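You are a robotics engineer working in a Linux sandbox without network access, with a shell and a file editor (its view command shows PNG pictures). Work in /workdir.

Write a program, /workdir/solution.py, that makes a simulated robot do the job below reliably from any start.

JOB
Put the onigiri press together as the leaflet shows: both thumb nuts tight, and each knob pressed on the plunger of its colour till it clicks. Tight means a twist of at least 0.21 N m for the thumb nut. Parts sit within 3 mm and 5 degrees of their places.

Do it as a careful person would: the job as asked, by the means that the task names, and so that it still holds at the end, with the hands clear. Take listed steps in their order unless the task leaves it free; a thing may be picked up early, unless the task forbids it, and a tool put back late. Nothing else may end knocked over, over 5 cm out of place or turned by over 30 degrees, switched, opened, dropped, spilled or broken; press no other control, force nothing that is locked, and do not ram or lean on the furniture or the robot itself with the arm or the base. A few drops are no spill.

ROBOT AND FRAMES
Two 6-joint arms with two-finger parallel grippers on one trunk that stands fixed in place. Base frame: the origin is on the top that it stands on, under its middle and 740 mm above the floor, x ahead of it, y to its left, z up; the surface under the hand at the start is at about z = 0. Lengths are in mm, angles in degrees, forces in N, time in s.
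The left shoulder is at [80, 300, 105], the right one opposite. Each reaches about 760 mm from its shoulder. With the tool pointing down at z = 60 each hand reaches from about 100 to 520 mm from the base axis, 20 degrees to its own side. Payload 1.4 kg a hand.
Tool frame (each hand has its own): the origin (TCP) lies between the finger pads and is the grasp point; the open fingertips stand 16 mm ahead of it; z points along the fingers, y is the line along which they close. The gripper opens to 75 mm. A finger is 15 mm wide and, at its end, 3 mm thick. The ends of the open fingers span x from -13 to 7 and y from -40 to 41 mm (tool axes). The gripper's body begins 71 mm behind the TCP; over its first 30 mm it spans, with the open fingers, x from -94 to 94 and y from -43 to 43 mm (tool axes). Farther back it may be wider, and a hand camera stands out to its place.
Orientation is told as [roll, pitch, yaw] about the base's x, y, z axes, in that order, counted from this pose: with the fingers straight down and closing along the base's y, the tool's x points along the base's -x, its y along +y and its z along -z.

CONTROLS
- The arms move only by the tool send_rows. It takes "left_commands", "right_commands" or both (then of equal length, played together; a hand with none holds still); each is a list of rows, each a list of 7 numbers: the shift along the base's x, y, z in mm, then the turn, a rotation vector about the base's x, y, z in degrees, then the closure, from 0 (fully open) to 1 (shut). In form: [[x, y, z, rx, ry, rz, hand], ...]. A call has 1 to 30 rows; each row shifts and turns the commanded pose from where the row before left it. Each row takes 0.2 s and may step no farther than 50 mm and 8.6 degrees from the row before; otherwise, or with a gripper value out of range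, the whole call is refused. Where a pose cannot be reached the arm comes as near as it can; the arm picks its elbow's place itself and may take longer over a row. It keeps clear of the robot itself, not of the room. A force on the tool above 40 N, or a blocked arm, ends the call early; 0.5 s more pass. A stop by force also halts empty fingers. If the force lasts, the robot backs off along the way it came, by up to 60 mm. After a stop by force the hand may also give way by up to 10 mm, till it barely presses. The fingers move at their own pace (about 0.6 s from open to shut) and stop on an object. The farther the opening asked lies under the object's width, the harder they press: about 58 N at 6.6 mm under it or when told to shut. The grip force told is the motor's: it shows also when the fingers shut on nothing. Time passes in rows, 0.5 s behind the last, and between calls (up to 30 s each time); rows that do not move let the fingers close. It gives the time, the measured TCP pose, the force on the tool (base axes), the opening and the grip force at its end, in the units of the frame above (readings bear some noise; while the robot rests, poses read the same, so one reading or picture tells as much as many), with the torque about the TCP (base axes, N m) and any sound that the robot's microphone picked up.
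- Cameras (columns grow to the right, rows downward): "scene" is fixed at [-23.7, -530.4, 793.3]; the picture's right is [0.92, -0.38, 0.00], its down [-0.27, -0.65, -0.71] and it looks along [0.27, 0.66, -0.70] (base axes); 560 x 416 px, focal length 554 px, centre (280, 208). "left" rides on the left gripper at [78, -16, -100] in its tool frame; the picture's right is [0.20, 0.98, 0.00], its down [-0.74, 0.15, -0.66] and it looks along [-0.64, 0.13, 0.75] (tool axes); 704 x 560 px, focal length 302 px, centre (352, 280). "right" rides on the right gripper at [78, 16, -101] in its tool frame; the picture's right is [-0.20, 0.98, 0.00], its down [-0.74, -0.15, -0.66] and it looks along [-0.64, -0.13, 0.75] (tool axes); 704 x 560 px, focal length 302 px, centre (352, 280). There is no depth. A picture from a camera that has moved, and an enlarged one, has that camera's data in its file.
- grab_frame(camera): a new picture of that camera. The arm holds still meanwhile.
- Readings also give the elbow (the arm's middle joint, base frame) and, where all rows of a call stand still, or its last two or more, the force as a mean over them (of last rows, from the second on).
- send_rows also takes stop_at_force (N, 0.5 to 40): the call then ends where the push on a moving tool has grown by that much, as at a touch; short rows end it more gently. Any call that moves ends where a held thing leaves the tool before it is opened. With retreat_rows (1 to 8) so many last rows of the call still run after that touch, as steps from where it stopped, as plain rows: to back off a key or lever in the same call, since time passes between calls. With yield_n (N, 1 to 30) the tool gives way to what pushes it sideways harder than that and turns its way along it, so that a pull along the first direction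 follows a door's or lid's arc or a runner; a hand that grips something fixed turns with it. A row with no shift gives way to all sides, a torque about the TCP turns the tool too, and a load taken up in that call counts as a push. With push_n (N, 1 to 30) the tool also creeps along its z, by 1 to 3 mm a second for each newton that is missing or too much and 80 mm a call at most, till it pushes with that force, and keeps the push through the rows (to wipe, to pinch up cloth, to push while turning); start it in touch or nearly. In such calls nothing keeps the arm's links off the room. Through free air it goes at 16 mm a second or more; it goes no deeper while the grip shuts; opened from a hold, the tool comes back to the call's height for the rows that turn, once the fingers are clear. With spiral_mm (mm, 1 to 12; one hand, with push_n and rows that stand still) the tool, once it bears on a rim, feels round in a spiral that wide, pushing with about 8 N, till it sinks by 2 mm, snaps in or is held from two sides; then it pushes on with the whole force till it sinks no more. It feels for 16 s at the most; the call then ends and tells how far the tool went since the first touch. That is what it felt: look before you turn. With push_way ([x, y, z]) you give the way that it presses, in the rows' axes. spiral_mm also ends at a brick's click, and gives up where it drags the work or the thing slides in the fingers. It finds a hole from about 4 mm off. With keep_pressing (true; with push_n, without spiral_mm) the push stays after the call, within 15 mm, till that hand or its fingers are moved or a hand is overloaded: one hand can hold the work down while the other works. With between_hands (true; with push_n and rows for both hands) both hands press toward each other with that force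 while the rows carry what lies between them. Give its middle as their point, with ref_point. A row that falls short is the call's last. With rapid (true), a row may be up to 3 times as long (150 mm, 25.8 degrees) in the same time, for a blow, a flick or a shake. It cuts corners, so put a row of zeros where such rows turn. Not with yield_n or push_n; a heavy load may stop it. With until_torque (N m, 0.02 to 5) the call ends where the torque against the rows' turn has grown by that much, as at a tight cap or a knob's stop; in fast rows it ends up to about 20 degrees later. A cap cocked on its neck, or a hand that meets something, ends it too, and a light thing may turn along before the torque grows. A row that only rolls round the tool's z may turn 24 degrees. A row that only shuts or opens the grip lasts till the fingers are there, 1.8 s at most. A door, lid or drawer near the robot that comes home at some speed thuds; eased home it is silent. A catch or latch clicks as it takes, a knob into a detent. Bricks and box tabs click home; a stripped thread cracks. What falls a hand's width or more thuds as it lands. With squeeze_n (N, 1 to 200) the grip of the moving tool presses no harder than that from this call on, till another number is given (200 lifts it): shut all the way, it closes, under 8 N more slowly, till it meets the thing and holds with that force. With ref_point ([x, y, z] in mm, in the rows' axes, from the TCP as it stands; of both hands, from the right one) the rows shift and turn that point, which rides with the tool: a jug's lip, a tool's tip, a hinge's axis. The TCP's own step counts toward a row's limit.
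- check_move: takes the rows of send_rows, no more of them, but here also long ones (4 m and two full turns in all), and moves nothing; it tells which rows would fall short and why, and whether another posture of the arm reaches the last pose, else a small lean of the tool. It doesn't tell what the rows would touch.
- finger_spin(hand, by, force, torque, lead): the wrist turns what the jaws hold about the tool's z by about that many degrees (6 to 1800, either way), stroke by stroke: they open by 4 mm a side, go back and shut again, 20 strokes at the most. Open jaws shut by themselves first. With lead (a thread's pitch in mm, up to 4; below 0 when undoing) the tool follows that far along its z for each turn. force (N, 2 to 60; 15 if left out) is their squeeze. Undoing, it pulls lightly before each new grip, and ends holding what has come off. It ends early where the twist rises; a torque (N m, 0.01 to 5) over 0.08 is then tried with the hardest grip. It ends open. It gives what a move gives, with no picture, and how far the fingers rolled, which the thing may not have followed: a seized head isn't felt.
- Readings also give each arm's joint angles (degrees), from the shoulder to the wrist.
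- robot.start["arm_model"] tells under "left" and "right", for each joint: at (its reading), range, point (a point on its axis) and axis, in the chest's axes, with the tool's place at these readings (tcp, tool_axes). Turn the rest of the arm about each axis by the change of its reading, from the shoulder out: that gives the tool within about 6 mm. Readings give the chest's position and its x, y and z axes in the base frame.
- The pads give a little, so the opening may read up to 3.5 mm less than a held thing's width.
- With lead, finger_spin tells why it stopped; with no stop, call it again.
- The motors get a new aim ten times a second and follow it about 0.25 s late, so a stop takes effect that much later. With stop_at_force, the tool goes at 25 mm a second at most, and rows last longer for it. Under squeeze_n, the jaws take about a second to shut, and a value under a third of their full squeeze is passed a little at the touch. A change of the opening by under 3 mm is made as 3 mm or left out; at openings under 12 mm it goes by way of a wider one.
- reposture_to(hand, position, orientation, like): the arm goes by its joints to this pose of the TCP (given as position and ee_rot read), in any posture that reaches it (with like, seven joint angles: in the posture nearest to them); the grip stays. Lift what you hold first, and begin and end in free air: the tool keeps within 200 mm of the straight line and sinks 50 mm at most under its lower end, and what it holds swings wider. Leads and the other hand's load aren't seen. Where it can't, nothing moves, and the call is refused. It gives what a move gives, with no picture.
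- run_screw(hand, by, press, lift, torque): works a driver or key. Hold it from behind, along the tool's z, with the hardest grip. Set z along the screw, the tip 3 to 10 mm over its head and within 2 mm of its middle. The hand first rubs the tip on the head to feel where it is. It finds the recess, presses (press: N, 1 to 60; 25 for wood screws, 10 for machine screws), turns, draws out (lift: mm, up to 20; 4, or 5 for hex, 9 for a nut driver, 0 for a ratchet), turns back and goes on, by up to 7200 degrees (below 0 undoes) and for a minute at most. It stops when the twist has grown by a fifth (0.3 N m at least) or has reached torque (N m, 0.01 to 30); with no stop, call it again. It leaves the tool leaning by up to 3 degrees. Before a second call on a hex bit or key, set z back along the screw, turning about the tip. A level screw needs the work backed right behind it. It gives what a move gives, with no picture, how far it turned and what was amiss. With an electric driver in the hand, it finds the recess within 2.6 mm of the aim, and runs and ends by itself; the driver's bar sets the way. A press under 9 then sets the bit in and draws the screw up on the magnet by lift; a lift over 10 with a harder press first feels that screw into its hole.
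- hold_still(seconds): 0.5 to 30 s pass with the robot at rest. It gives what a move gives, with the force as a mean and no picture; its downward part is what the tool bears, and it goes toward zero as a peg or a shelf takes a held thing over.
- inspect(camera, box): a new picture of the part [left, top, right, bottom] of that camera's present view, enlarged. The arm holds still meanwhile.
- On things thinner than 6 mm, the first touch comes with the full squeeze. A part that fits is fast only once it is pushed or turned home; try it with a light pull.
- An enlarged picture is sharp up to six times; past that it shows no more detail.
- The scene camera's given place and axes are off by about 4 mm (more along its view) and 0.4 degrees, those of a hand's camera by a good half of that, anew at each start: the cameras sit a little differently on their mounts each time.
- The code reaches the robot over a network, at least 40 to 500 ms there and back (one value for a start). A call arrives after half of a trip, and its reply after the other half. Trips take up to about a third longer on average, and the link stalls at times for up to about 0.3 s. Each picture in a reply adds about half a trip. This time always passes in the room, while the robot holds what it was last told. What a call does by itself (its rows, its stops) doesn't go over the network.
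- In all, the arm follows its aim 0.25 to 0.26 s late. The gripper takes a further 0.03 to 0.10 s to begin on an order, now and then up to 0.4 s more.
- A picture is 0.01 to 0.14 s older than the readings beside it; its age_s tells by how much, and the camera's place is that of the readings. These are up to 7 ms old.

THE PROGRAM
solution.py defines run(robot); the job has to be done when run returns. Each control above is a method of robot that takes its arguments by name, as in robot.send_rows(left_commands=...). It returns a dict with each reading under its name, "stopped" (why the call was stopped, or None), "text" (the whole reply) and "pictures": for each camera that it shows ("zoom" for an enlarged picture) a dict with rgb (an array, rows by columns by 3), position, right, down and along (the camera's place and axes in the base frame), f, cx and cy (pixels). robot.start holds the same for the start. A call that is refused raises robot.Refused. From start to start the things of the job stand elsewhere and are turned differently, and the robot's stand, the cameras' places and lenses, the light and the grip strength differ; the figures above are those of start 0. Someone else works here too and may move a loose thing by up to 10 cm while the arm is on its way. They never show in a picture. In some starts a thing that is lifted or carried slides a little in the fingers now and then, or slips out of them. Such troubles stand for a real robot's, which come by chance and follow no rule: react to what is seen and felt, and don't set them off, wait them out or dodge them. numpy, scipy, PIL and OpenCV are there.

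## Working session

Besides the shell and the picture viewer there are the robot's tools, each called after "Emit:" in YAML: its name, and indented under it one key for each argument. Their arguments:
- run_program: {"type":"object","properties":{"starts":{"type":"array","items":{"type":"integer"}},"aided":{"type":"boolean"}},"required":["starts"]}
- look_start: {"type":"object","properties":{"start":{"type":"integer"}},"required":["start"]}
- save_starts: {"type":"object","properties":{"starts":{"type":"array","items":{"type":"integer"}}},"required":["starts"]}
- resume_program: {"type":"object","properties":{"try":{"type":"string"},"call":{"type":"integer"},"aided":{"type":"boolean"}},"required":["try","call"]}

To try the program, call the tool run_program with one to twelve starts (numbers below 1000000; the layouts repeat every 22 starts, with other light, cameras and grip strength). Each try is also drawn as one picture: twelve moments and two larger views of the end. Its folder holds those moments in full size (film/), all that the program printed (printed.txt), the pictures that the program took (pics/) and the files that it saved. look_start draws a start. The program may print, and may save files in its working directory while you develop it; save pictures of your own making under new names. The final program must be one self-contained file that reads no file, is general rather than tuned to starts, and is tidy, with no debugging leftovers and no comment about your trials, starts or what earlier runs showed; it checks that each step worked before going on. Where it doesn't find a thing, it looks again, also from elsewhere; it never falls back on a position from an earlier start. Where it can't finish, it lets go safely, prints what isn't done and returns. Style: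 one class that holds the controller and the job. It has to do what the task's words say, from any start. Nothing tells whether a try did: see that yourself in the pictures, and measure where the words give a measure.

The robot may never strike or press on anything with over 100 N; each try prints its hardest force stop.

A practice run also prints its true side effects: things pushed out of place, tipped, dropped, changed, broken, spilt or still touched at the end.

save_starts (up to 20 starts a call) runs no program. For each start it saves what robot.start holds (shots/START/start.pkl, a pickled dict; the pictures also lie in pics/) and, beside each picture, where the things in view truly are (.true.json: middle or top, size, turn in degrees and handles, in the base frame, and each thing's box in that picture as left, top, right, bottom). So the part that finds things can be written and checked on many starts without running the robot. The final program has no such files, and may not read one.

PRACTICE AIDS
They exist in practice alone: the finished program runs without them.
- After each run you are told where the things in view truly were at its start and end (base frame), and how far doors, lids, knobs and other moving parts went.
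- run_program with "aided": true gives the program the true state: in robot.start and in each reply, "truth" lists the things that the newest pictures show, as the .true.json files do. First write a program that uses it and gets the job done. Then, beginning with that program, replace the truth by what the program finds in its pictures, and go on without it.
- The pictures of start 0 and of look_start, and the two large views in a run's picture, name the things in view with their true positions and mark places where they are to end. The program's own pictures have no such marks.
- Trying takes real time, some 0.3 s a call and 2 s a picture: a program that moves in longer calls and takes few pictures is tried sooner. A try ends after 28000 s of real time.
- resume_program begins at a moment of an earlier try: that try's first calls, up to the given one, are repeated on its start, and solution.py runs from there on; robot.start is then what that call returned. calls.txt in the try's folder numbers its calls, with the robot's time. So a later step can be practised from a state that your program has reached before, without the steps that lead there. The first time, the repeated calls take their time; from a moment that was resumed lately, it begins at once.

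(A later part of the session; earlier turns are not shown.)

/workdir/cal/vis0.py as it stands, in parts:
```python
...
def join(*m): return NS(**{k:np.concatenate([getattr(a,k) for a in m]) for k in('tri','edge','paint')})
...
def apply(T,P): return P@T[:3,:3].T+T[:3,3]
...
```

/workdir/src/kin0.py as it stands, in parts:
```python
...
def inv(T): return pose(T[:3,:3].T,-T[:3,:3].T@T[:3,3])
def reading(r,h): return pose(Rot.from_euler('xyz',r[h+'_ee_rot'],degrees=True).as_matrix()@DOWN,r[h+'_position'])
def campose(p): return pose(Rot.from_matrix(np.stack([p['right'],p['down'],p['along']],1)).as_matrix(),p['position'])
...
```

View /workdir/v/a.png

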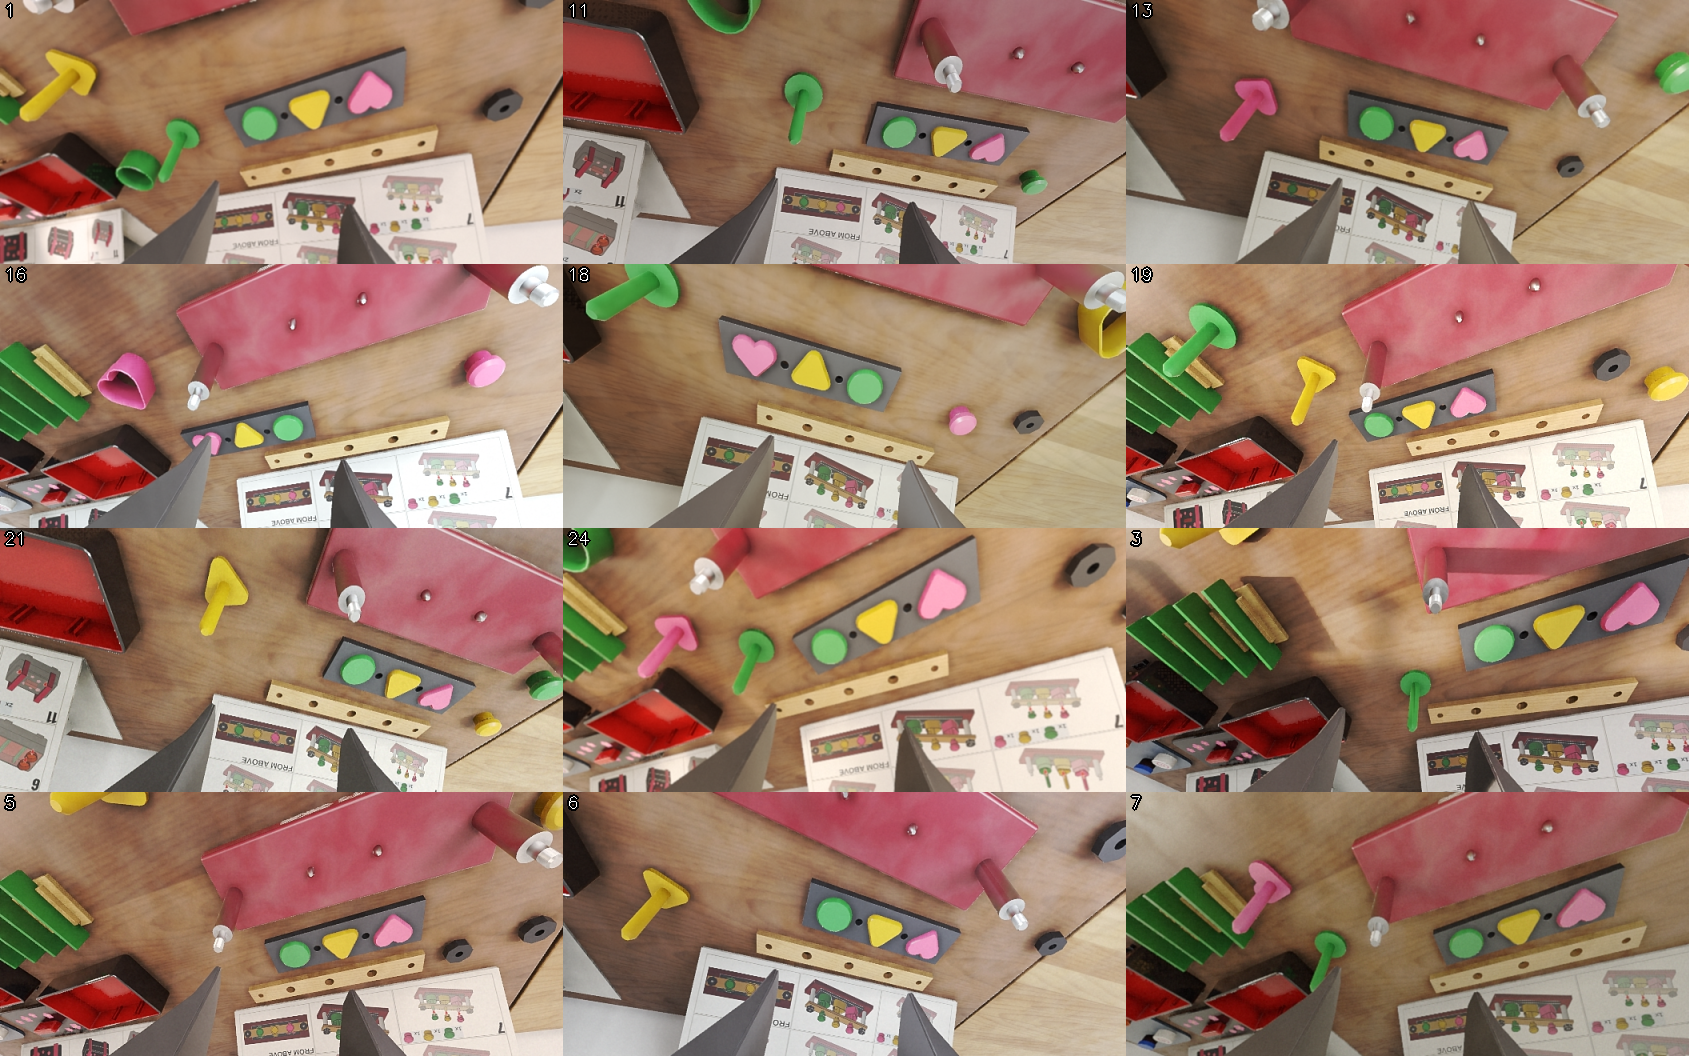

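```bash
mkdir -p /workdir/s && cd /workdir && cat > s/a_geom.py <<'E'
"""Puts the onigiri press together with the left arm and its hand camera.

Lengths are in mm and angles in degrees. A pose is a 4 x 4 matrix, and a twist is six numbers: a
shift and a rotation vector, both in the axes of the pose that it changes.
"""
from types import SimpleNamespace as Record

import cv2
import numpy as np
from scipy.spatial.transform import Rotation

cv2.setNumThreads(1)

DOWN = np.diag([-1.0, 1.0, -1.0])
UP = np.array([0.0, 0.0, 1.0])


# ---------------------------------------------------------------- poses

def frame(shift=(0, 0, 0), turn=(0, 0, 0)):
    """The pose with this origin and this rotation vector or rotation matrix."""
    pose, turn = np.eye(4), np.asarray(turn, float)
    pose[:3, :3] = turn if turn.ndim == 2 else cv2.Rodrigues(np.radians(turn))[0]
    pose[:3, 3] = shift
    return pose


def flat(x=0, y=0, z=0, yaw=0):
    return frame((x, y, z), (0, 0, yaw))


def twisted(twist):
    return frame(twist[:3], twist[3:])


def inverse(pose):
    return frame(-pose[:3, 3] @ pose[:3, :3], pose[:3, :3].T)


def rotation_vector(matrix):
    return Rotation.from_matrix(matrix).as_rotvec(degrees=True)


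def gap(start, end):
    """The twist that leads from one pose to the other."""
    step = inverse(start) @ end
    return np.r_[step[:3, 3], rotation_vector(step[:3, :3])]


def adjoint(pose):
    """Turns a twist in the pose's own axes into one in the axes that the pose is given in."""
    turn = pose[:3, :3]
    lever = np.radians(np.cross(pose[:3, 3], turn.T).T)
    return np.block([[turn, lever], [np.zeros((3, 3)), turn]])


def place(pose, points):
    return np.asarray(points, float) @ pose[:3, :3].T + pose[:3, 3]


def length(vector):
    return np.linalg.norm(vector, axis=-1)


def unit(vector):
    return vector / (length(vector)[..., None] + 1e-12)


def heading(pose):
    return np.degrees(np.arctan2(pose[1, 0], pose[0, 0]))


def lean(pose):
    """The angle between the pose's z axis and the vertical."""
    return np.degrees(np.arccos(np.clip(pose[2, 2], -1, 1)))


def polar(radius, angle):
    return radius * np.array([np.cos(np.radians(angle)), np.sin(np.radians(angle))]).T


def straight(start, end, shift=10, turn=4):
    """Evenly spaced poses after start up to end."""
    step = gap(start, end)
    count = int(max(length(step[:3]) / shift, length(step[3:]) / turn)) + 1
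    return [start @ twisted(step * (i + 1) / count) for i in range(count)]


E
cat > s/b_models.py <<'E'
# ---------------------------------------------------------------- shapes of the parts

COLOURS = {'heart': 'pink', 'triangle': 'yellow', 'round': 'green'}
PITCH, POST, PIN = 63.0, 116.0, 31.5
SLAB_TOP, SHOULDER, THREAD_TOP = 18.4, 90.8, 114.0
PLATE_TOP, STUD_TOP, RING_TOP, STEM_TOP = 10.4, 16.8, 36.0, 90.0
BAR_TOP, NUT_TOP, KNOB_TOP = 11.0, 18.0, 30.0


def arc(centre, radius, first, last, count):
    return centre + polar(radius, np.linspace(first, last, count))


def circle(radius, count=24):
    return polar(radius, np.arange(count) * 360 / count)


def rectangle(x, y):
    return np.array([[x, -y], [x, y], [-x, y], [-x, -y]], float)


def lobes(shape):
    """The circles (x, y, radius) at the corners of a plunger's foot."""
    if shape == 'round':
        return [(0, 0, 21.0)]
    if shape == 'triangle':
        return [(*polar(16.04, angle), 8.54) for angle in (-30, 90, 210)]
    return [(0, -15.74, 4.8), (10.3, 7.93, 12.13), (-10.3, 7.93, 12.13)]


def outline(shape, margin):
    """The outline of a plunger's foot, widened by the margin."""
    corners = [((x, y), radius + margin) for x, y, radius in lobes(shape)]
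    if shape == 'round':
        return circle(corners[0][1], 32)
    if shape == 'triangle':
        return np.vstack([arc(*corner, first, first + 120, 8)
                          for corner, first in zip(corners, (-90, 30, 150))])
    tip, lobe = corners[:2]
    notch = np.degrees(np.arccos(-min(lobe[0][0] / lobe[1], 0.999)))
    half = np.vstack([arc(*tip, -90, -40, 4), arc(*lobe, -40, notch, 12)])
    return np.vstack([half, (half * [-1, 1])[-2:0:-1]])


def solid(sections, paint, x=0, tube=False):
    """The mesh through (outline, height) sections; an edge is two ends and two face normals."""
    ring = np.array([np.c_[points + [x, 0], np.full(len(points), z)] for points, z in sections])
    if tube:
        ring = np.concatenate([ring, ring[:1]])
    else:
        ring = np.concatenate([0 * ring[:1] + ring[0].mean(0), ring, 0 * ring[:1] + ring[-1].mean(0)])
    onward = np.roll(ring, -1, 1)
    normal = unit(np.cross(onward[1:] - ring[:-1], ring[1:] - onward[:-1]))
    faces = np.concatenate([np.stack([ring[:-1], onward[:-1], onward[1:]], 2),
                            np.stack([ring[:-1], onward[1:], ring[1:]], 2)]).reshape(-1, 3, 3)
    level = np.stack([ring[:-1], onward[:-1], np.roll(normal, 1, 0), normal], 2)
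    upright = np.stack([ring[:-1], ring[1:], np.roll(normal, 1, 1), normal], 2)
    edges = np.concatenate([level, upright] if tube else [level[1:], upright[1:-1]])
    return Record(faces=faces, paint=np.full(len(faces), paint), edges=edges.reshape(-1, 4, 3))


def lathe(profile, paint, x=0, count=24):
    return solid([(circle(radius, count), z) for radius, z in profile], paint, x)


def prism(points, bottom, top, paint):
    return solid([(points, bottom), (points, top)], paint)


def hole(radius, x, z):
    rim = np.c_[circle(radius) + [x, 0], np.full(24, z)]
    onward = np.roll(rim, -1, 0)
    edges = np.stack([rim, onward, 0 * rim + UP, unit([x, 0, z] - (rim + onward) / 2)], 1)
    return Record(faces=np.zeros((0, 3, 3)), paint=np.full(0, ''), edges=edges)


def joined(*meshes):
    return Record(**{key: np.concatenate([vars(mesh)[key] for mesh in meshes])
                     for key in ('faces', 'paint', 'edges')})


def block(x, y, bottom, top, radius=0, half=(0, 0)):
    """An upright box with round corners, for distances: middle, half sizes and corner radius."""
    return [x, y, (bottom + top) / 2, *half, (top - bottom) / 2, radius]


def shape_blocks(shape, margin, bottom, top, x=0):
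    circles = lobes(shape) + ([] if shape == 'round' else [(0, 0, 16.5)])
    return [block(x + a, b, bottom, top, radius + margin) for a, b, radius in circles]


def base_model():
    meshes = [solid([(rectangle(134, 43), 3.4), (rectangle(134, 43), SLAB_TOP - 1),
                     (rectangle(133, 42), SLAB_TOP)], 'red')]
    blocks = [block(0, 0, 0, SLAB_TOP, half=(134, 43))]
    for side in (-1, 1):
        meshes += [lathe([(9, SLAB_TOP), (9, SHOULDER), (4, SHOULDER), (4, THREAD_TOP - 1.5),
                          (2.8, THREAD_TOP)], '', side * POST),
                   lathe([(3.4, SLAB_TOP), (3.4, SLAB_TOP + 6), (1.7, SLAB_TOP + 10)], '',
                         side * PIN, 12)]
        blocks += [block(side * POST, 0, 0, SHOULDER, 9), block(side * POST, 0, 0, THREAD_TOP, 4),
                   block(side * PIN, 0, 0, SLAB_TOP + 10, 4)]
    return joined(*meshes), blocks


def plate_model():
    meshes = [prism(rectangle(98, 28), 0, PLATE_TOP, 'grey')]
    meshes += [hole(4.55, x, PLATE_TOP) for x in (-PIN, PIN)]
    blocks = [block(0, 0, 0, PLATE_TOP, half=(98, 28))]
    for shape, x in zip(COLOURS, (-PITCH, 0, PITCH)):
        steps = (0.1, PLATE_TOP), (0.1, 14.1), (-1.7, STUD_TOP)
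        meshes.append(solid([(outline(shape, margin), z) for margin, z in steps], COLOURS[shape], x))
        blocks += shape_blocks(shape, 0, 0, STUD_TOP, x)
    return joined(*meshes), blocks


def ring_model(shape):
    steps = (4, 0), (4, RING_TOP), (2.7, RING_TOP), (1.2, RING_TOP - 6.8), (1.2, 0)
    mesh = solid([(outline(shape, margin), z) for margin, z in steps], COLOURS[shape], tube=True)
    return mesh, shape_blocks(shape, 4, 0, RING_TOP)


def plunger_model(shape):
    mesh = joined(prism(outline(shape, 0), 0, 6.1, COLOURS[shape]),
                  lathe([(6.05, 6.1), (6.05, 82.4), (2.7, STEM_TOP)], COLOURS[shape]))
    return mesh, shape_blocks(shape, 0, 0, 6.1) + [block(0, 0, 0, STEM_TOP, 6)]


def bar_model():
    mesh = joined(prism(rectangle(132, 16), 0, BAR_TOP, 'wood'),
                  *[hole(7.2, x, BAR_TOP) for x in (-PITCH, 0, PITCH)],
                  *[hole(4.6, x, BAR_TOP) for x in (-POST, POST)])
    return mesh, [block(0, 0, 0, BAR_TOP, half=(132, 16))]


def nut_model():
    mesh = joined(lathe([(9, 0), (9, 6)], 'grey', count=16),
                  prism(circle(15.5, 8), 6, NUT_TOP, 'grey'), hole(4.25, 0, NUT_TOP))
    return mesh, [block(0, 0, 0, 6, 9), block(0, 0, 6, NUT_TOP, 15.5)]


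def knob_model(shape):
    profile = (11.8, 0), (11.8, 18), (15.6, 18), (15.6, 25.2), (12, KNOB_TOP)
    mesh = lathe(profile, COLOURS[shape], count=32)
    return mesh, [block(0, 0, 0, 18, 11.8), block(0, 0, 18, KNOB_TOP, 15.6)]


def make_parts():
    """Every part by name. It looks the same after a turn by its period; 0 means any turn."""
    periods = {'heart': 360, 'triangle': 120, 'round': 0}
    table = [('base', 'base', None, 180, base_model()), ('mould plate', 'plate', None, 360, plate_model()),
             ('guide bar', 'bar', None, 180, bar_model())]
    for shape in COLOURS:
        table += [(shape + ' ring', 'ring', shape, periods[shape], ring_model(shape)),
                  (shape + ' plunger', 'plunger', shape, periods[shape], plunger_model(shape)),
                  (COLOURS[shape] + ' knob', 'knob', shape, 0, knob_model(shape))]
    table += [(which + ' thumb nut', 'nut', None, 45, nut_model()) for which in ('first', 'second')]
    parts = {}
    for name, kind, shape, period, (mesh, blocks) in table:
        corners = np.unique(mesh.faces.reshape(-1, 3).round(2), axis=0)
        parts[name] = Record(name=name, kind=kind, shape=shape, period=period, mesh=mesh,
                             blocks=np.array(blocks, float), corners=corners,
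                             middle=UP * corners[:, 2].max() / 2, parent=None, pose=None, lost=False)
    return parts


def finger_sections(opening, side, margin=0):
    """One finger as (outline, z) sections in the tool's axes."""
    sections = []
    for z, back, thick in ((-50, -56, 24), (-6, -21, 8), (16 + margin, -5.5, 3)):
        middle = [(back + 6) / 2, side * (opening + thick) / 2]
        sections.append((rectangle((6 - back) / 2 + margin, thick / 2 + margin) + middle, z))
    return sections


def gripper_faces(opening):
    """Triangles that cover the gripper as its camera sees it, in the tool's axes."""
    body = prism(rectangle(52, max(opening / 2 + 28, 48)) - [42, 0], -95, -48, '')
    return joined(body, *[solid(finger_sections(opening, side, 1.5), '') for side in (-1, 1)]).faces


E
cat > s/c_vision.py <<'E'
# ---------------------------------------------------------------- pictures

def make_view(picture):
    """A picture with its lens and the pose of its camera as the motors read it."""
    axes = Rotation.from_matrix(np.stack([picture[key] for key in ('right', 'down', 'along')], 1))
    return Record(rgb=np.asarray(picture['rgb']), f=picture['f'], cache={},
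                  centre=np.array([picture['cx'], picture['cy']], float),
                  read=frame(picture['position'], axes.as_matrix()))


def shrunk(view, factor):
    if factor == 1:
        return view
    if factor not in view.cache:
        rgb = cv2.resize(view.rgb, None, fx=1 / factor, fy=1 / factor, interpolation=cv2.INTER_AREA)
        view.cache[factor] = Record(rgb=rgb, f=view.f / factor, centre=view.centre / factor, cache={})
    return view.cache[factor]


def pixels(view, points):
    return points[..., :2] / np.maximum(points[..., 2:], 1) * view.f + view.centre


def in_picture(view, points, border=3):
    spots = pixels(view, points)
    size = np.array(view.rgb.shape[1::-1])
    return (points[:, 2] > 20) & (spots > border).all(1) & (spots < size - border).all(1)


def hidden(points, faces):
    """Which points lie behind one of the triangles, all in the camera's axes."""
    normal = np.cross(faces[:, 1] - faces[:, 0], faces[:, 2] - faces[:, 0])
    offset = (normal * faces[:, 0]).sum(1)
    front = offset < -1e-6
    faces, normal = faces[front], normal[front] / offset[front, None]
    points = np.float32(points - 0.4 * unit(points))
    behind = points @ np.float32(normal.T) > 1
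    for i in range(3):
        behind &= points @ np.float32(np.cross(faces[:, i], faces[:, (i + 1) % 3]).T) <= 0
    return behind.any(1)


def edge_points(view, mesh, pose, cover):
    """Points along the visible outline and creases, their normals in the picture, and their share."""
    ends = place(pose, mesh.edges[:, :2])
    normals = mesh.edges[:, 2:] @ pose[:3, :3].T
    facing = (normals * ends.sum(1)[:, None]).sum(2) < 0
    crease = facing.all(1) & ((normals[:, 0] * normals[:, 1]).sum(1) < 0.82)
    drawn = np.flatnonzero(((facing[:, 0] != facing[:, 1]) | crease) & (ends[:, :, 2] > 20).all(1))
    spans = np.diff(pixels(view, ends[drawn]), axis=1)[:, 0]
    reach = np.r_[0, np.cumsum(length(spans))]
    marks = np.arange(2, reach[-1], max(4, reach[-1] / 900))
    which = np.searchsorted(reach, marks) - 1
    along = ((marks - reach[which]) / length(spans)[which])[:, None]
    points = mesh.edges[drawn[which], 0] * (1 - along) + mesh.edges[drawn[which], 1] * along
    seen = place(pose, points)
    own = ~hidden(seen, place(pose, mesh.faces))
    shown = own & in_picture(view, seen)
    shown[shown] = ~hidden(seen[shown], cover)
    return points[shown], unit(spans[which[shown], ::-1] * [1, -1]), shown.sum() / max(own.sum(), 1)


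def edge_strength(view, spots, normals):
    """The change of colour across each normal, at a row of spots for each."""
    if 'slopes' not in view.cache:
        lab = cv2.cvtColor(np.float32(view.rgb) / 255, cv2.COLOR_RGB2Lab) * np.float32([0.7, 1, 1])
        lab = cv2.GaussianBlur(lab, (0, 0), 0.8)
        view.cache['slopes'] = cv2.Sobel(lab, -1, 1, 0) / 8, cv2.Sobel(lab, -1, 0, 1) / 8
    across, down = [cv2.remap(slope, np.float32(spots - 0.5), None, cv2.INTER_LINEAR)
                    for slope in view.cache['slopes']]
    return length(across * normals[:, None, :1] + down * normals[:, None, 1:])


def best_shift(view, spots, normals, radius):
    """The shift in the picture that lays the spots on edges best."""
    steps = np.arange(-int(radius), int(radius) + 1)
    shifts = np.stack(np.meshgrid(steps, steps), -1).reshape(-1, 2)
    score = np.tanh(edge_strength(view, spots[:, None] + shifts, normals) / 4).mean(0)
    return shifts[np.argmax(score - 0.04 * (length(shifts) / radius) ** 2)]


def nearest_edges(view, spots, normals, radius):
    """How far along its normal each spot lies from an edge, and how clear that edge is."""
    steps = np.arange(-radius - 1, radius + 1.1, 0.5)
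    rows = spots[:, None] + steps[:, None] * normals[:, None]
    sideways = (normals[:, ::-1] * [1, -1])[:, None]
    strength = np.mean([edge_strength(view, rows + side * sideways, normals)
                        for side in (-1.5, 0, 1.5)], 0)
    before, here, after = strength[:, :-2], strength[:, 1:-1], strength[:, 2:]
    peak = (here >= before) & (here > after)
    best = np.argmax(peak * np.tanh(here / 6) * np.exp(-0.7 * (steps[1:-1] / radius) ** 2), 1)
    pick = np.arange(len(best)), best
    bend = np.minimum(before[pick] - 2 * here[pick] + after[pick], -1e-6)
    between = 0.25 * (before[pick] - after[pick]) / bend * peak[pick]
    return steps[best + 1] + between, np.tanh(here[pick] / 4) ** 2 * peak[pick]


def fit_edges(view, mesh, guess, spread, cover):
    """Lays a mesh on the picture's edges, from a guess of its pose with this covariance.

    Gives the pose in the camera's axes, the picture's own evidence as an information matrix and
    vector about the guess, the share of edges in view and the share of those that were found.
    """
    middle = mesh.edges[:, 0].mean(0)
    moves = adjoint(frame(-middle))[:3]
    doubt = 2.5 * np.sqrt(np.linalg.eigvalsh(moves @ spread @ moves.T)[-1])
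    doubt *= view.f / max(length(place(guess, middle)), 60)
    coarse = 4 if doubt > 40 else 2 if doubt > 16 else 1
    rounds = [(factor, radius) for factor in (4, 2) if factor <= coarse for radius in (6, 4)]
    rounds += [(1, radius) for radius in ((5, 3, 2, 2) if rounds else (6, 4, 3, 2, 2))]
    prior, pose = np.linalg.inv(spread + 1e-6 * np.eye(6)), guess
    for number, (factor, radius) in enumerate(rounds):
        small = shrunk(view, factor)
        points, normals, share = edge_points(small, mesh, pose, cover)
        if len(points) < 10:
            return None
        goals = pixels(small, place(pose, points))
        if number == 0 and doubt > 3:
            goals = goals + best_shift(small, goals[::2], normals[::2], min(doubt / factor, 22))
        misses, clarity = nearest_edges(small, goals, normals, radius)
        goals = goals + misses[:, None] * normals
        for step in range(4):
            seen = place(pose, points)
            errors = ((goals - pixels(small, seen)) * normals).sum(1)
            slope = np.c_[normals, -(normals * seen[:, :2]).sum(1) / seen[:, 2]] * small.f / seen[:, 2:]
            slope = slope @ pose[:3, :3]
            slope = np.c_[slope, np.radians(np.cross(points, slope))]
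            weights = clarity / (1 + (4 * (errors if step else misses) / radius) ** 2) / 4
            information = slope.T @ (slope * weights[:, None])
            offset = gap(guess, pose)
            pull = slope.T @ (weights * errors)
            pose = pose @ twisted(np.linalg.solve(information + prior, pull - prior @ offset))
    return Record(pose=pose, information=information, pull=pull + information @ offset, share=share,
                  quality=np.mean(clarity * (abs(errors) < 1.2)), points=points, errors=errors)


def paint_maps(view):
    """For each paint, how much every pixel looks like it, from 0 to 1."""
    if 'paints' not in view.cache:
        smooth = cv2.GaussianBlur(np.float32(view.rgb) / 255, (0, 0), 1)
        hue, rich, bright = cv2.split(cv2.cvtColor(smooth, cv2.COLOR_RGB2HSV))
        hue = np.where(hue > 270, hue - 360, hue)

        def ramp(values, *marks):
            return np.float32(np.interp(values, marks, (0, 1, 1, 0)[:len(marks)]))

        lit = ramp(bright, 0.06, 0.14)
        view.cache['paints'] = {
            'red': ramp(hue, -40, -25, 8, 16) * ramp(rich, 0.12, 0.25) * lit,
            'pink': ramp(hue, -75, -55, -6, 4) * ramp(rich, 0.05, 0.14) * lit,
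            'yellow': ramp(hue + 25 * np.minimum(rich, 0.9), 48, 56, 85, 95) * ramp(rich, 0.2, 0.4) * lit,
            'green': ramp(hue, 65, 85, 150, 170) * ramp(rich, 0.08, 0.2) * lit,
            'wood': ramp(hue, 24, 42, 52, 62) * ramp(rich, 0.1, 0.2, 0.62, 0.75) * lit,
            'grey': 1 - ramp(rich * (bright + 0.1), 0.1, 0.2) * lit,
        }
        view.cache['paints']['grey'] *= 1 - ramp(bright, 0.7, 0.85)
    return view.cache['paints']


def fill(canvas, triangles, value=1):
    for corners in np.int32(np.clip(triangles, -2000, 4000) * 4):
        cv2.fillConvexPoly(canvas, corners, int(value), shift=2)
    return canvas


def silhouette(view, faces):
    """The pixels that triangles in the camera's axes cover."""
    faces = faces[(faces[:, :, 2] > 5).all(1)]
    return fill(np.zeros(view.rgb.shape[:2], np.uint8), pixels(view, faces) - 0.5)


def colour_match(view, mesh, pose, cover):
    """How well the picture shows the mesh's paints on its visible faces."""
    painted = mesh.paint != ''
    faces, paints = place(pose, mesh.faces[painted]), mesh.paint[painted]
    sizes = -(np.cross(faces[:, 1] - faces[:, 0], faces[:, 2] - faces[:, 0]) * unit(faces.mean(1))).sum(1)
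    random = np.random.default_rng(0)
    which = random.choice(len(faces), 300, p=np.maximum(sizes, 0) / np.maximum(sizes, 0).sum())
    points = (faces[which] * random.dirichlet((1, 1, 1), 300)[:, :, None]).sum(1)
    shown = in_picture(view, points) & ~hidden(points, np.concatenate([cover, place(pose, mesh.faces)]))
    spots, maps = pixels(view, points[shown]).astype(int), paint_maps(view)
    values = [maps[paint][row, column] for paint, (column, row) in zip(paints[which[shown]], spots)]
    return np.mean(values) if values else 0.0


def candidates(view, camera, part, rest, blocked, count=3):
    """Poses on the table at which the part, resting that way, would explain the picture's colours.

    The picture is mapped onto a level plane through the part, where its template is slid and turned.
    """
    scale, eye = 2.0, camera[:3, 3]
    painted = part.mesh.paint != ''
    faces, paints = place(rest, part.mesh.faces[painted]), part.mesh.paint[painted]
    radius, level = length(faces[..., :2]).max(), min(faces[..., 2].max(), 20)
    corner, size = np.array([-80.0, -320.0]), (380, 580)
    lens = np.array([[view.f, 0, view.centre[0] - 0.5], [0, view.f, view.centre[1] - 0.5], [0, 0, 1]])
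    mapping = lens @ camera[:3, :3].T @ np.c_[scale * np.eye(3)[:, :2], np.r_[corner, level] - eye]

    def from_above(image):
        return cv2.warpPerspective(np.float32(image), mapping, size,
                                   flags=cv2.INTER_LINEAR | cv2.WARP_INVERSE_MAP)

    columns, rows = np.meshgrid(np.arange(size[0]), np.arange(size[1]))
    depth = mapping[2, 0] * columns + mapping[2, 1] * rows + mapping[2, 2]
    free = from_above(blocked == 0) * (depth > 40) * (depth < 600)
    maps = {paint: from_above(paint_maps(view)[paint]) * free for paint in dict.fromkeys(paints)}
    if part.kind in ('base', 'plate', 'bar'):
        windows = [cv2.boundingRect(np.uint8(free > 0.5))]
    else:
        blobs = cv2.morphologyEx(np.uint8(maps[paints[0]] > 0.5), cv2.MORPH_OPEN, np.ones((2, 2)))
        windows = [blob[:4] for blob in cv2.connectedComponentsWithStats(blobs)[2][1:] if blob[4] > 90]
    period = part.period if lean(rest) < 1 or lean(rest) > 179 else 360
    yaws = np.arange(0, period or 1, 4 if radius > 80 else 15)
    found = []
    for left, top, width, height in windows:
        if min(width, height) < 5:
            continue
        middle = corner + scale * np.array([left + width / 2, top + height / 2])
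        centre = faces[..., 2].mean()
        anchor = eye[:2] + (middle - eye[:2]) * (eye[2] - centre) / (eye[2] - level)
        for yaw in yaws:
            points = place(flat(*anchor, yaw=yaw), faces) - eye
            stretch = (level - eye[2]) / np.minimum(points[..., 2:], -30)
            spots = (eye[:2] + points[..., :2] * stretch - middle) / scale
            half = np.int32(abs(spots).max((0, 1))) + 5
            labels = np.zeros(2 * half[::-1] + 1, np.uint8)
            for label, paint in enumerate(maps, 1):
                fill(labels, spots[paints == paint] + half, label)
            low = np.maximum([left, top] - half, 0)
            crop = np.s_[low[1]:top + height + half[1], low[0]:left + width + half[0]]

            def total(image, template):
                return cv2.filter2D(np.float32(image[crop]), -1, np.float32(template) / template.sum(),
                                    borderType=cv2.BORDER_CONSTANT)

            score = 0
            for label, paint in enumerate(maps, 1):
                inside = np.uint8(labels == label)
                around = cv2.dilate(inside, np.ones((9, 9))) - inside
                shown = total(free, inside)
                score += (total(maps[paint], inside) / np.maximum(shown, 0.6)
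                          - total(maps[paint], around) / np.maximum(total(free, around), 0.5))
            _, best, _, spot = cv2.minMaxLoc(score / len(maps))
            moved = (corner + scale * (low + spot) - middle) * (eye[2] - centre) / (eye[2] - level)
            found.append((best, anchor + moved, yaw))
    chosen = []
    for score, spot, yaw in sorted(found, key=lambda entry: -entry[0]):
        alike = [length(spot - other) < 25 and abs((yaw - turn + period / 2) % (period or 1) - period / 2) < 25
                 for _, other, turn in chosen]
        if score > 0.15 and len(chosen) < count and not any(alike):
            chosen.append((score, spot, yaw))
    return [(score, flat(*spot, yaw=yaw) @ rest) for score, spot, yaw in chosen]


E
cat > s/d_arm.py <<'E'
# ---------------------------------------------------------------- the left arm

ARM_FOOT = np.array([60.0, 300.0, 0.0])
SHOULDER_AT = np.array([20.0, 105.0])
UPPER_ARM, FOREARM, FOREARM_BEND, WRIST = 264.0, 252.2, 13.76, 74.0
TCP_FROM_WRIST = np.array([44.0, 0.0, 166.3])
ARM_JOINTS = [0, 1, 3, 4, 5, 6]

# What the readings miss: joint offsets, sag of three joints, a twist of the arm's foot, a twist of
# the camera on its mount, and a twist of the tool that holds only near the present posture.
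OFFSETS, SAG, FOOT, MOUNT, LOCAL = slice(0, 6), slice(6, 9), slice(9, 15), slice(15, 21), slice(21, 27)
ERROR_MEAN = np.r_[np.zeros(6), 0.06, 0.0, 0.37, 0, 0, -1, 0, -0.9, 0, np.zeros(12)]
ERROR_SPREAD = np.r_[0.4, 0.8, 1.2, 1.5, 1.2, 2.2, 0.06, 0.15, 0.25, 5, 2.5, 2.5, 0.2, 0.3, 0.1,
                     [1.4] * 3, [0.13] * 3, [0.4] * 3, [0.15] * 3]


def link_ends(joints):
    """The elbow, the forearm's end and the wrist as (reach, height), for joint angles (..., 6)."""
    upper = joints[..., 1]
    slopes = np.radians([upper, upper + joints[..., 2] - FOREARM_BEND, joints[..., 1:4].sum(-1)])
    links = [size * np.stack([np.sin(slope), np.cos(slope)], -1)
             for size, slope in zip((UPPER_ARM, FOREARM, WRIST), slopes)]
    return SHOULDER_AT + np.cumsum(links, 0)


def tool_poses(joints):
    """The tool's poses for joint angles (n, 6)."""
    swing = Rotation.from_euler('z', -joints[:, :1], degrees=True)
    angles = np.c_[joints[:, 1:4].sum(1) - 180, joints[:, 4] - 90, joints[:, 5]]
    poses = np.tile(np.eye(4), (len(joints), 1, 1))
    poses[:, :3, :3] = (swing * Rotation.from_euler('YXZ', angles, degrees=True)).as_matrix() @ DOWN
    reach, height = link_ends(joints)[2].T
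    poses[:, :3, 3] = (ARM_FOOT + swing.apply(np.c_[reach, 0 * reach, height])
                       + poses[:, :3, :3] @ TCP_FROM_WRIST)
    return poses


def joint_angles(poses):
    """The joint angles for tool poses (n, 4, 4), elbow up; NaN where the arm is too short."""
    wrist = poses[:, :3, 3] - poses[:, :3, :3] @ TCP_FROM_WRIST - ARM_FOOT
    swing = -np.arctan2(wrist[:, 1], wrist[:, 0])
    hand = Rotation.from_euler('z', swing[:, None]).as_matrix() @ poses[:, :3, :3] @ DOWN
    pitch = np.pi + np.arctan2(hand[:, 0, 2], hand[:, 2, 2])
    tilt = np.pi / 2 - np.arcsin(np.clip(hand[:, 1, 2], -1, 1))
    roll = np.arctan2(hand[:, 1, 0], hand[:, 1, 1])
    reach = length(wrist[:, :2]) - SHOULDER_AT[0] - WRIST * np.sin(pitch)
    height = wrist[:, 2] - SHOULDER_AT[1] - WRIST * np.cos(pitch)
    cosine = (reach ** 2 + height ** 2 - UPPER_ARM ** 2 - FOREARM ** 2) / (2 * UPPER_ARM * FOREARM)
    bend = np.arccos(np.where(abs(cosine) < 0.99, cosine, np.nan))
    upper = np.arctan2(reach, height) - np.arctan2(FOREARM * np.sin(bend), UPPER_ARM + FOREARM * cosine)
    elbow = bend + np.radians(FOREARM_BEND)
    return np.degrees(np.c_[swing, upper, elbow, pitch - upper - elbow, tilt, roll])


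def joint_errors(joints, errors):
    """How far the true joint angles lie from the readings: offsets, and sag under the arm's weight."""
    elbow, forearm, wrist = link_ends(joints)[..., 0]
    tool = tool_poses(joints)
    hand = length(place(inverse(frame(ARM_FOOT)), (tool @ [-40, 0, -100, 1])[:, :3])[:, :2])
    weights = np.array([13, 10, 7, 9])[:, None] / 1000
    levers = np.array([(SHOULDER_AT[0] + elbow) / 2, (elbow + forearm) / 2, wrist, hand])
    torques = [(weights * (levers - pivot))[first:].sum(0)
               for first, pivot in enumerate((SHOULDER_AT[0], elbow, forearm))]
    deviation = np.tile(errors[OFFSETS], (len(joints), 1))
    deviation[:, 1:4] += np.transpose(torques) * errors[SAG]
    return deviation


def foot_error(errors):
    return frame(ARM_FOOT) @ twisted(errors[FOOT]) @ frame(-ARM_FOOT)


def true_poses(joints, errors):
    """Where the tool truly is when the motors read these joint angles."""
    return foot_error(errors) @ tool_poses(joints + joint_errors(joints, errors)) @ twisted(errors[LOCAL])


def motor_angles(poses, errors):
    """The readings of the joints at which the tool truly has these poses."""
    true = joint_angles(inverse(foot_error(errors)) @ np.asarray(poses) @ inverse(twisted(errors[LOCAL])))
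    return true - joint_errors(np.nan_to_num(true), errors)


E
cat > /tmp/t.py <<'E'
exec(''.join(open('/workdir/s/'+f).read() for f in ['a_geom.py','b_models.py','c_vision.py','d_arm.py']))
import pickle
L=pickle.load(open('/workdir/runs/008_start22/log.pkl','rb'))['log']
for e in L[:30:3]:
    r=e['read'];T=frame(r['left_position'],Rotation.from_euler('xyz',r['left_ee_rot'],degrees=True).as_matrix()@DOWN)
    q=np.array(r['left_joint angles'])[ARM_JOINTS];qq=joint_angles(T[None])
    print(q,(qq[0]-q).round(2),gap(T,tool_poses(qq)[0]).round(3).max(),gap(T,true_poses(motor_angles([T],ERROR_MEAN),ERROR_MEAN)[0]).round(2))
P=make_parts();print({k:(len(p.mesh.faces),len(p.mesh.edges)) for k,p in P.items()})
E
python3 /tmp/t.py
```

```text
[ 0.6 21.7 74.7 84.2 89.9  0.4] [ 0.05 -0.01 -0.06  0.07 -0.    0.05] -0.0 [ 0.03  0.   -0.02 -0.    0.   -0.  ]
[24.3  9.5 88.7 82.1 89.8 24.1] [-0.05 -0.03  0.05  0.05  0.04 -0.05] -0.0 [ 0.02  0.01 -0.02 -0.    0.   -0.  ]
[37.8 19.2 76.2 84.3 89.9 23. ] [ 0.02  0.03 -0.08 -0.01  0.03  0.02] 0.0 [ 0.02  0.01 -0.02 -0.    0.   -0.  ]
[23.2 11.2 83.5 76.4 93.8 22.6] [-0.05 -0.   -0.08  0.04 -0.03  0.06] -0.0 [ 0.02  0.01 -0.02 -0.    0.    0.  ]
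[ 26.5  11.1  87.7  81.1  90.  -63.6] [ 0.02  0.06 -0.03 -0.02  0.04  0.02] 0.0 [ 0.01 -0.02 -0.02  0.    0.   -0.  ]
[ 41.8  20.2  77.1  82.5  89.8 -48.2] [ 0.02  0.02 -0.09  0.07 -0.02 -0.08] -0.0 [ 0.02 -0.02 -0.02  0.    0.   -0.  ]
[ 1.5  4.2 96.8 79.2 90.2 91.1] [-0.03  0.01 -0.03  0.03 -0.    0.07] 0.0 [-0.    0.02 -0.01 -0.   -0.    0.  ]
[28.8 -0.2 97.1 83.2 90.  29.1] [ 0.02 -0.02 -0.02 -0.06  0.    0.02] -0.0 [ 0.01  0.01 -0.01 -0.    0.   -0.  ]
[34.3 -8.5 89.5 86.5 98.1 33.2] [-0.06 -0.01  0.06 -0.1   0.01 -0.08] 0.0 [ 0.02  0.01 -0.01 -0.    0.    0.  ]
[19.6 20.9 73.8 66.6 96.6 18.5] [ 0.01 -0.06  0.04  0.01 -0.01 -0.06] 0.0 [ 0.03  0.01 -0.03 -0.    0.    0.  ]
{'base': (800, 572), 'mould plate': (712, 490), 'guide bar': (24, 132), 'heart ring': (300, 300), 'heart plunger': (372, 210), 'pink knob': (384, 288), 'triangle ring': (240, 240), 'triangle plunger': (336, 192), 'yellow knob': (384, 288), 'round ring': (320, 320), 'round plunger': (384, 216), 'green knob': (384, 288), 'first thumb nut': (144, 96), 'second thumb nut': (144, 96)}
```

```bash
cd /workdir && python3 - <<'E'
s=open('s/d_arm.py').read()
s=s.replace('''# What the readings miss: joint offsets, sag of three joints, a twist of the arm's foot, a twist of
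# the camera on its mount, and a twist of the tool that holds only near the present posture.
OFFSETS, SAG, FOOT, MOUNT, LOCAL = slice(0, 6), slice(6, 9), slice(9, 15), slice(15, 21), slice(21, 27)
ERROR_MEAN = np.r_[np.zeros(6), 0.06, 0.0, 0.37, 0, 0, -1, 0, -0.9, 0, np.zeros(12)]
ERROR_SPREAD = np.r_[0.4, 0.8, 1.2, 1.5, 1.2, 2.2, 0.06, 0.15, 0.25, 5, 2.5, 2.5, 0.2, 0.3, 0.1,
                     [1.4] * 3, [0.13] * 3, [0.4] * 3, [0.15] * 3]
''','''# What the readings miss: joint offsets, the sag of three joints, a twist of the arm's foot, and a
# twist of the tool that holds only near the present posture.
OFFSETS, SAG, FOOT, LOCAL = slice(0, 6), slice(6, 9), slice(9, 15), slice(15, 21)
ERROR_MEAN = np.r_[np.zeros(6), 0.06, 0.0, 0.37, 0, 0, -1, 0, -0.9, 0, np.zeros(6)]
ERROR_SPREAD = np.r_[0.4, 0.8, 1.2, 1.5, 1.2, 2.2, 0.06, 0.15, 0.25, 5, 2.5, 2.5, 0.2, 0.3, 0.1,
                     [0.5] * 3, [0.2] * 3]
''')
open('s/d_arm.py','w').write(s)
E
cat > s/f_belief.py <<'E'
# ---------------------------------------------------------------- the controller and the job

ON_TABLE = np.array([1, 1, 0.01, 0.01, 0.01, 1])


def read_pose(reply, hand='left'):
    turn = Rotation.from_euler('xyz', reply[hand + '_ee_rot'], degrees=True)
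    return frame(reply[hand + '_position'], turn.as_matrix() @ DOWN)


class PressAssembler:
    """Finds the parts, keeps one Kalman filter over them and the arm's errors, and does the job."""

    def __init__(self, robot):
        self.robot, self.reply = robot, robot.start
        self.command, self.closure = read_pose(robot.start), 0.0
        self.limits = np.array(robot.start['arm_model']['left']['range'], float)[ARM_JOINTS]
        self.mount = inverse(self.command) @ make_view(robot.start['pictures']['left']).read
        self.parts = make_parts()
        self.base, self.plate, self.bar = [self.parts[name] for name in ('base', 'mould plate', 'guide bar')]
        self.tool = Record(joints=joint_angles(self.command[None])[0])
        self.camera = Record(parent=self.tool, pose=self.mount)
        self.nodes = [self.camera, *self.parts.values()]
        self.errors = ERROR_MEAN.copy()
        for number, node in enumerate(self.nodes):
            node.slot = slice(len(self.errors) + 6 * number, len(self.errors) + 6 * number + 6)
        spread = np.r_[ERROR_SPREAD, [1.4] * 3, [0.13] * 3, np.zeros(6 * len(self.parts))]
        self.covariance = np.diag(spread ** 2)
        self.follow(self.command)

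    # ------------------------------------------------------------ what is believed

    def follow(self, reading):
        """Takes in a new reading of the tool's pose."""
        joints = joint_angles(reading[None])
        kept = np.exp(-length(joints[0] - self.tool.joints) / 40)
        self.errors[LOCAL] *= kept
        self.covariance[LOCAL] *= kept
        self.covariance[:, LOCAL] *= kept
        self.covariance[LOCAL, LOCAL] += np.diag((1 - kept ** 2) * ERROR_SPREAD[LOCAL] ** 2)
        self.tool.joints, self.tool.reading, self.tool.slope = joints[0], reading, None

    def locate(self, node):
        """A node's true pose, and how that twists with the filter's state."""
        slope = np.zeros((6, len(self.covariance)))
        if node is None:
            return np.eye(4), slope
        if node is self.tool:
            joints = node.joints[None]
            pose = true_poses(joints, self.errors)[0]
            if node.slope is None:
                for i, nudge in enumerate(0.01 * np.eye(len(self.errors))):
                    slope[:, i] = gap(pose, true_poses(joints, self.errors + nudge)[0]) / 0.01
                node.slope = slope
            return pose, node.slope
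        pose, slope = self.locate(node.parent)
        slope = adjoint(inverse(node.pose)) @ slope
        slope[:, node.slot] += np.eye(6)
        return pose @ node.pose, slope

    def relate(self, origin, node):
        """The same in the axes of another node."""
        (start, start_slope), (end, end_slope) = self.locate(origin), self.locate(node)
        pose = inverse(start) @ end
        return pose, end_slope - adjoint(inverse(pose)) @ start_slope

    def where(self, node, origin=None):
        return self.relate(origin, node)[0]

    def learn(self, slope, information, pull):
        """The filter's update from evidence on one twist."""
        shared = self.covariance @ slope.T
        gain = shared @ np.linalg.inv(np.eye(6) + information @ slope @ shared)
        step = gain @ pull
        self.covariance -= gain @ information @ shared.T
        self.covariance = (self.covariance + self.covariance.T) / 2
        self.errors += step[:len(self.errors)]
        for node in self.nodes:
            if node.pose is not None:
                node.pose = node.pose @ twisted(step[node.slot])

    def spread_of(self, part, sizes):
        """The covariance of a part's twist, for doubts of these sizes along its parent's axes."""
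        axes = adjoint(frame(turn=part.pose[:3, :3].T))
        return axes @ np.diag(np.square(sizes)) @ axes.T

    def loosen(self, part, sizes):
        self.covariance[part.slot, part.slot] += self.spread_of(part, sizes)

    def assume(self, part, parent, pose, sizes):
        """Forgets what was known of a part and takes it to be at this pose."""
        part.parent, part.pose, part.lost = parent, pose, False
        self.covariance[part.slot] = self.covariance[:, part.slot] = 0
        self.loosen(part, sizes)

    def attach(self, part, parent, sizes):
        """From now on the part moves with this parent."""
        change = np.eye(len(self.covariance))
        part.pose, change[part.slot] = self.relate(parent, part)
        part.parent = parent
        self.covariance = change @ self.covariance @ change.T
        self.loosen(part, sizes)

    def known(self):
        return [part for part in self.parts.values() if part.pose is not None]

    # ------------------------------------------------------------ seeing

    def cover(self, part, middle):
        """The triangles that may hide a part with this middle, in the camera's axes."""
        faces = [place(inverse(self.camera.pose), gripper_faces(self.reply['left_opening']))]
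        size = length(part.corners - part.middle).max()
        for other in self.known():
            if other is not part and not other.lost:
                pose = self.where(other, self.camera)
                centre, other_size = place(pose, other.middle), length(other.corners - other.middle).max()
                apart = length(unit(centre) - unit(middle))
                if apart < 1.3 * (size / length(middle) + other_size / length(centre)):
                    faces.append(place(pose, other.mesh.faces))
        return np.concatenate(faces)

    def measure(self, view, part, slack):
        """Fits a part in the view, starting where it is believed to be, give or take the slack."""
        guess, slope = self.relate(self.camera, part)
        if in_picture(view, place(guess, part.corners)).mean() < 0.15:
            return None
        cover = self.cover(part, place(guess, part.middle))
        spread = slope @ self.covariance @ slope.T + self.spread_of(part, slack)
        fit = fit_edges(view, part.mesh, guess, spread, cover)
        if fit is None:
            return None
        fit.colour = colour_match(view, part.mesh, fit.pose, cover)
        fit.good = fit.quality > 0.42 and fit.colour > 0.45 and fit.share > 0.25 and len(fit.points) > 20
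        middle = place(fit.pose, part.middle)
        ray = unit(middle) @ fit.pose[:3, :3]
        width = np.ptp(pixels(view, place(fit.pose, fit.points)), axis=0).mean()
        floor = np.diag([0.15 ** 2] * 6)
        floor[:3, :3] += np.outer(ray, ray) * (length(middle) * (0.002 + 0.6 / width)) ** 2
        soften = np.linalg.inv(np.eye(6) + fit.information @ floor)
        fit.slope, fit.information, fit.pull = slope, soften @ fit.information, soften @ fit.pull
        return fit

    def accept(self, part, fit, slack):
        """Learns from a fit. If it is a surprise, the part has moved, and not the camera."""
        def surprise():
            spread = fit.slope @ self.covariance @ fit.slope.T
            weighed = np.linalg.solve(np.eye(6) + fit.information @ spread, fit.pull)
            return weighed @ spread @ weighed

        fit.surprise = surprise()
        if fit.surprise > 16:
            self.loosen(part, 3 * np.asarray(slack))
        self.learn(fit.slope, fit.information, fit.pull)
        part.lost = False

    def slack(self, part):
        """How far a part may have shifted unseen, along its parent's axes."""
        if part.parent is self.tool:
            return np.array([1.5, 0.3, 1.5, 1, 3, 1])
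        return ON_TABLE * (2 if part.parent is None else 0.5)

    def track(self, view):
        """Refines all known parts from the view, marks those that are gone, and gives the good fits."""
        fits = {}
        for part in sorted(self.known(), key=lambda part: part.parent is self.tool):
            fit = self.measure(view, part, self.slack(part))
            self.note(view, part, fit)
            if fit and fit.good:
                self.accept(part, fit, self.slack(part))
                fits[part.name] = fit
            elif fit and fit.share > 0.7 and fit.pose[2, 3] < 400:
                part.lost = True
        return fits

    def note(self, view, part, fit):
        pass

    def detect(self, view, wanted):
        """Searches the table in the view for the wanted parts."""
        for kinds in (['base'], ['plate'], ['bar'], ['ring', 'plunger', 'knob'], ['nut'], ['nut']):
            group = [part for part in wanted if part.kind in kinds and (part.pose is None or part.lost)]
            if not group:
                continue
            others = [other for other in self.known() if not other.lost]
            faces = [place(self.where(other, self.camera), other.mesh.faces) for other in others]
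            faces.append(place(inverse(self.camera.pose), gripper_faces(self.reply['left_opening'])))
            blocked = silhouette(view, np.concatenate(faces))
            finds = [find for part in group[:1 if kinds == ['nut'] else None]
                     for find in self.sightings(view, part, blocked)]
            for _, part, pose in sorted(finds, key=lambda find: -find[0]):
                clear = all(length((self.where(other) - pose)[:2, 3]) > 28 for other in self.known()
                            if not other.lost and other.parent is not self.tool)
                if clear and (part.pose is None or part.lost):
                    self.assume(part, None, pose, 15 * ON_TABLE)
                    for _ in range(2):
                        fit = self.measure(view, part, 0 * ON_TABLE)
                        if fit and fit.good:
                            self.learn(fit.slope, fit.information, fit.pull)
                            break

    def sightings(self, view, part, blocked):
        """The (score, part, pose) of each place on the table where the view shows this part."""
        before, covariance = dict(vars(part)), self.covariance.copy()
        camera, finds = self.where(self.camera), []
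        for contrast, pose in candidates(view, camera, part, np.eye(4), blocked):
            self.assume(part, None, pose, ON_TABLE * 5)
            fit = self.measure(view, part, 0 * ON_TABLE)
            self.note(view, part, fit, contrast)
            if fit and fit.good and fit.quality > 0.5 and fit.share > 0.6 and contrast > 0.2:
                seen = camera @ fit.pose
                finds.append((fit.quality + contrast, part, flat(*pose[:2, 3], yaw=heading(seen))))
        vars(part).update(before)
        self.covariance = covariance
        return finds

E
cat > cal/d1.py <<'E'
import os;os.environ['OMP_NUM_THREADS']='1';os.environ['OPENBLAS_NUM_THREADS']='1'
import sys,pickle,glob,time
exec(''.join(open('/workdir/s/'+f).read() for f in ['a_geom.py','b_models.py','c_vision.py','d_arm.py','f_belief.py']))
def tpose(t):
    T=flat(*t['centre'][:2],0,t['yaw']);n=t['name']
    return T@flat(0,-4.3 if 'triangle' in n else .8 if 'heart' in n else 0)
class A(PressAssembler):
    def note(s,view,part,fit,contrast=None):
        if fit is None: return
        T=s.where(s.camera)@fit.pose
        d=min(length(tpose(t)[:2,3]-T[:2,3]) for t in s.th if t['name'].split()[-2:]==part.name.split()[-2:] or part.kind=='base' and 'press base' in t['name'])
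        s.rows.append((s.run,s.k,part.name,contrast,d,fit.quality,fit.colour,fit.share,len(fit.points),fit.pose[2,3]))
rows=[]
for run in sys.argv[1:]:
    L=pickle.load(open(f'runs/011_start{run}/log.pkl','rb'));a=A(Record(start=L['start']));a.rows=rows;a.run=run
    a.th=[t for src in [L['start']['truth']]+[e['truth'] for e in L['log']] for t in src];t0=time.time()
    for k,e in enumerate(L['log']):
        if e['tag']!='full':continue
        a.k=k;v=make_view(e['pic']);a.follow(v.read@inverse(a.mount));f=a.track(v);a.detect(v,list(a.parts.values()))
    out=[];E=[]
    for p in a.parts.values():
        if p.pose is None or p.lost: out.append(p.name+(' LOST' if p.lost else ' MISSING'));continue
        t=min((t for t in a.th if t['name'].split()[-2:]==p.name.split()[-2:] or p.kind=='base' and 'press base' in t['name']),key=lambda t:length(tpose(t)[:2,3]-p.pose[:2,3]))
        dy=(heading(p.pose)-t['yaw']+p.period/2)%(p.period or 1)-p.period/2;d=p.pose[:2,3]-tpose(t)[:2,3]
        if length(d)>20 or abs(dy)>5: out.append(f'{p.name} WRONG {d.round()} {dy:.0f}')
        else: E.append([*d,dy])
    print(run,f'{time.time()-t0:.1f}s',np.mean(E,0).round(1),np.std(E,0).round(1),out,flush=True)
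pickle.dump(rows,open(f'/tmp/rows{sys.argv[1]}.pkl','wb'))
E
python3 cal/d1.py 1 3 5 6 7 11 & python3 cal/d1.py 13 16 18 19 21 24; wait
```

```text
1 31.3s [ 1.3 -0.9  0.5] [0.9 0.8 0.7] []
13 38.1s [ 2.3 -0.5 -0.1] [0.4 0.5 0.5] ['base MISSING', 'first thumb nut WRONG [3. 0.] -21', 'second thumb nut WRONG [ 3. -1.] -5']
16 31.6s [-5.5 -2.5 -0.1] [0.7 0.5 0.7] ['guide bar WRONG [-259.  278.] -89', 'heart ring WRONG [-10.  -4.] -136', 'second thumb nut MISSING']
3 40.0s [-5.7 -2.  -0. ] [0.5 0.3 0.6] ['guide bar WRONG [-1. 61.] -0']
18 39.2s [-7.4 -0.3  0.1] [0.4 0.5 0.3] []
5 62.8s [-5.4 -0.3  0.3] [0.8 0.5 0.5] ['second thumb nut WRONG [-5.  1.] -10']
19 27.2s [ 5.  -3.6 -0.3] [1.2 1.4 0.9] ['guide bar WRONG [-333.  259.] -89']
6 25.7s [0.3 2.3 0.8] [1.7 1.1 0.5] ['base MISSING', 'first thumb nut WRONG [-1.  2.] 8']
21 70.2s [-0.5 -0.4  0.2] [0.6 0.8 0.5] ['second thumb nut MISSING']
7 61.0s [-0.5  2.2  0. ] [0.5 0.6 0.4] []
24 31.0s [-1.2  4.2  0.7] [0.5 0.7 1.3] []
11 70.9s [1.9 5.6 0.4] [1.2 0.7 0.6] ['second thumb nut MISSING']
```

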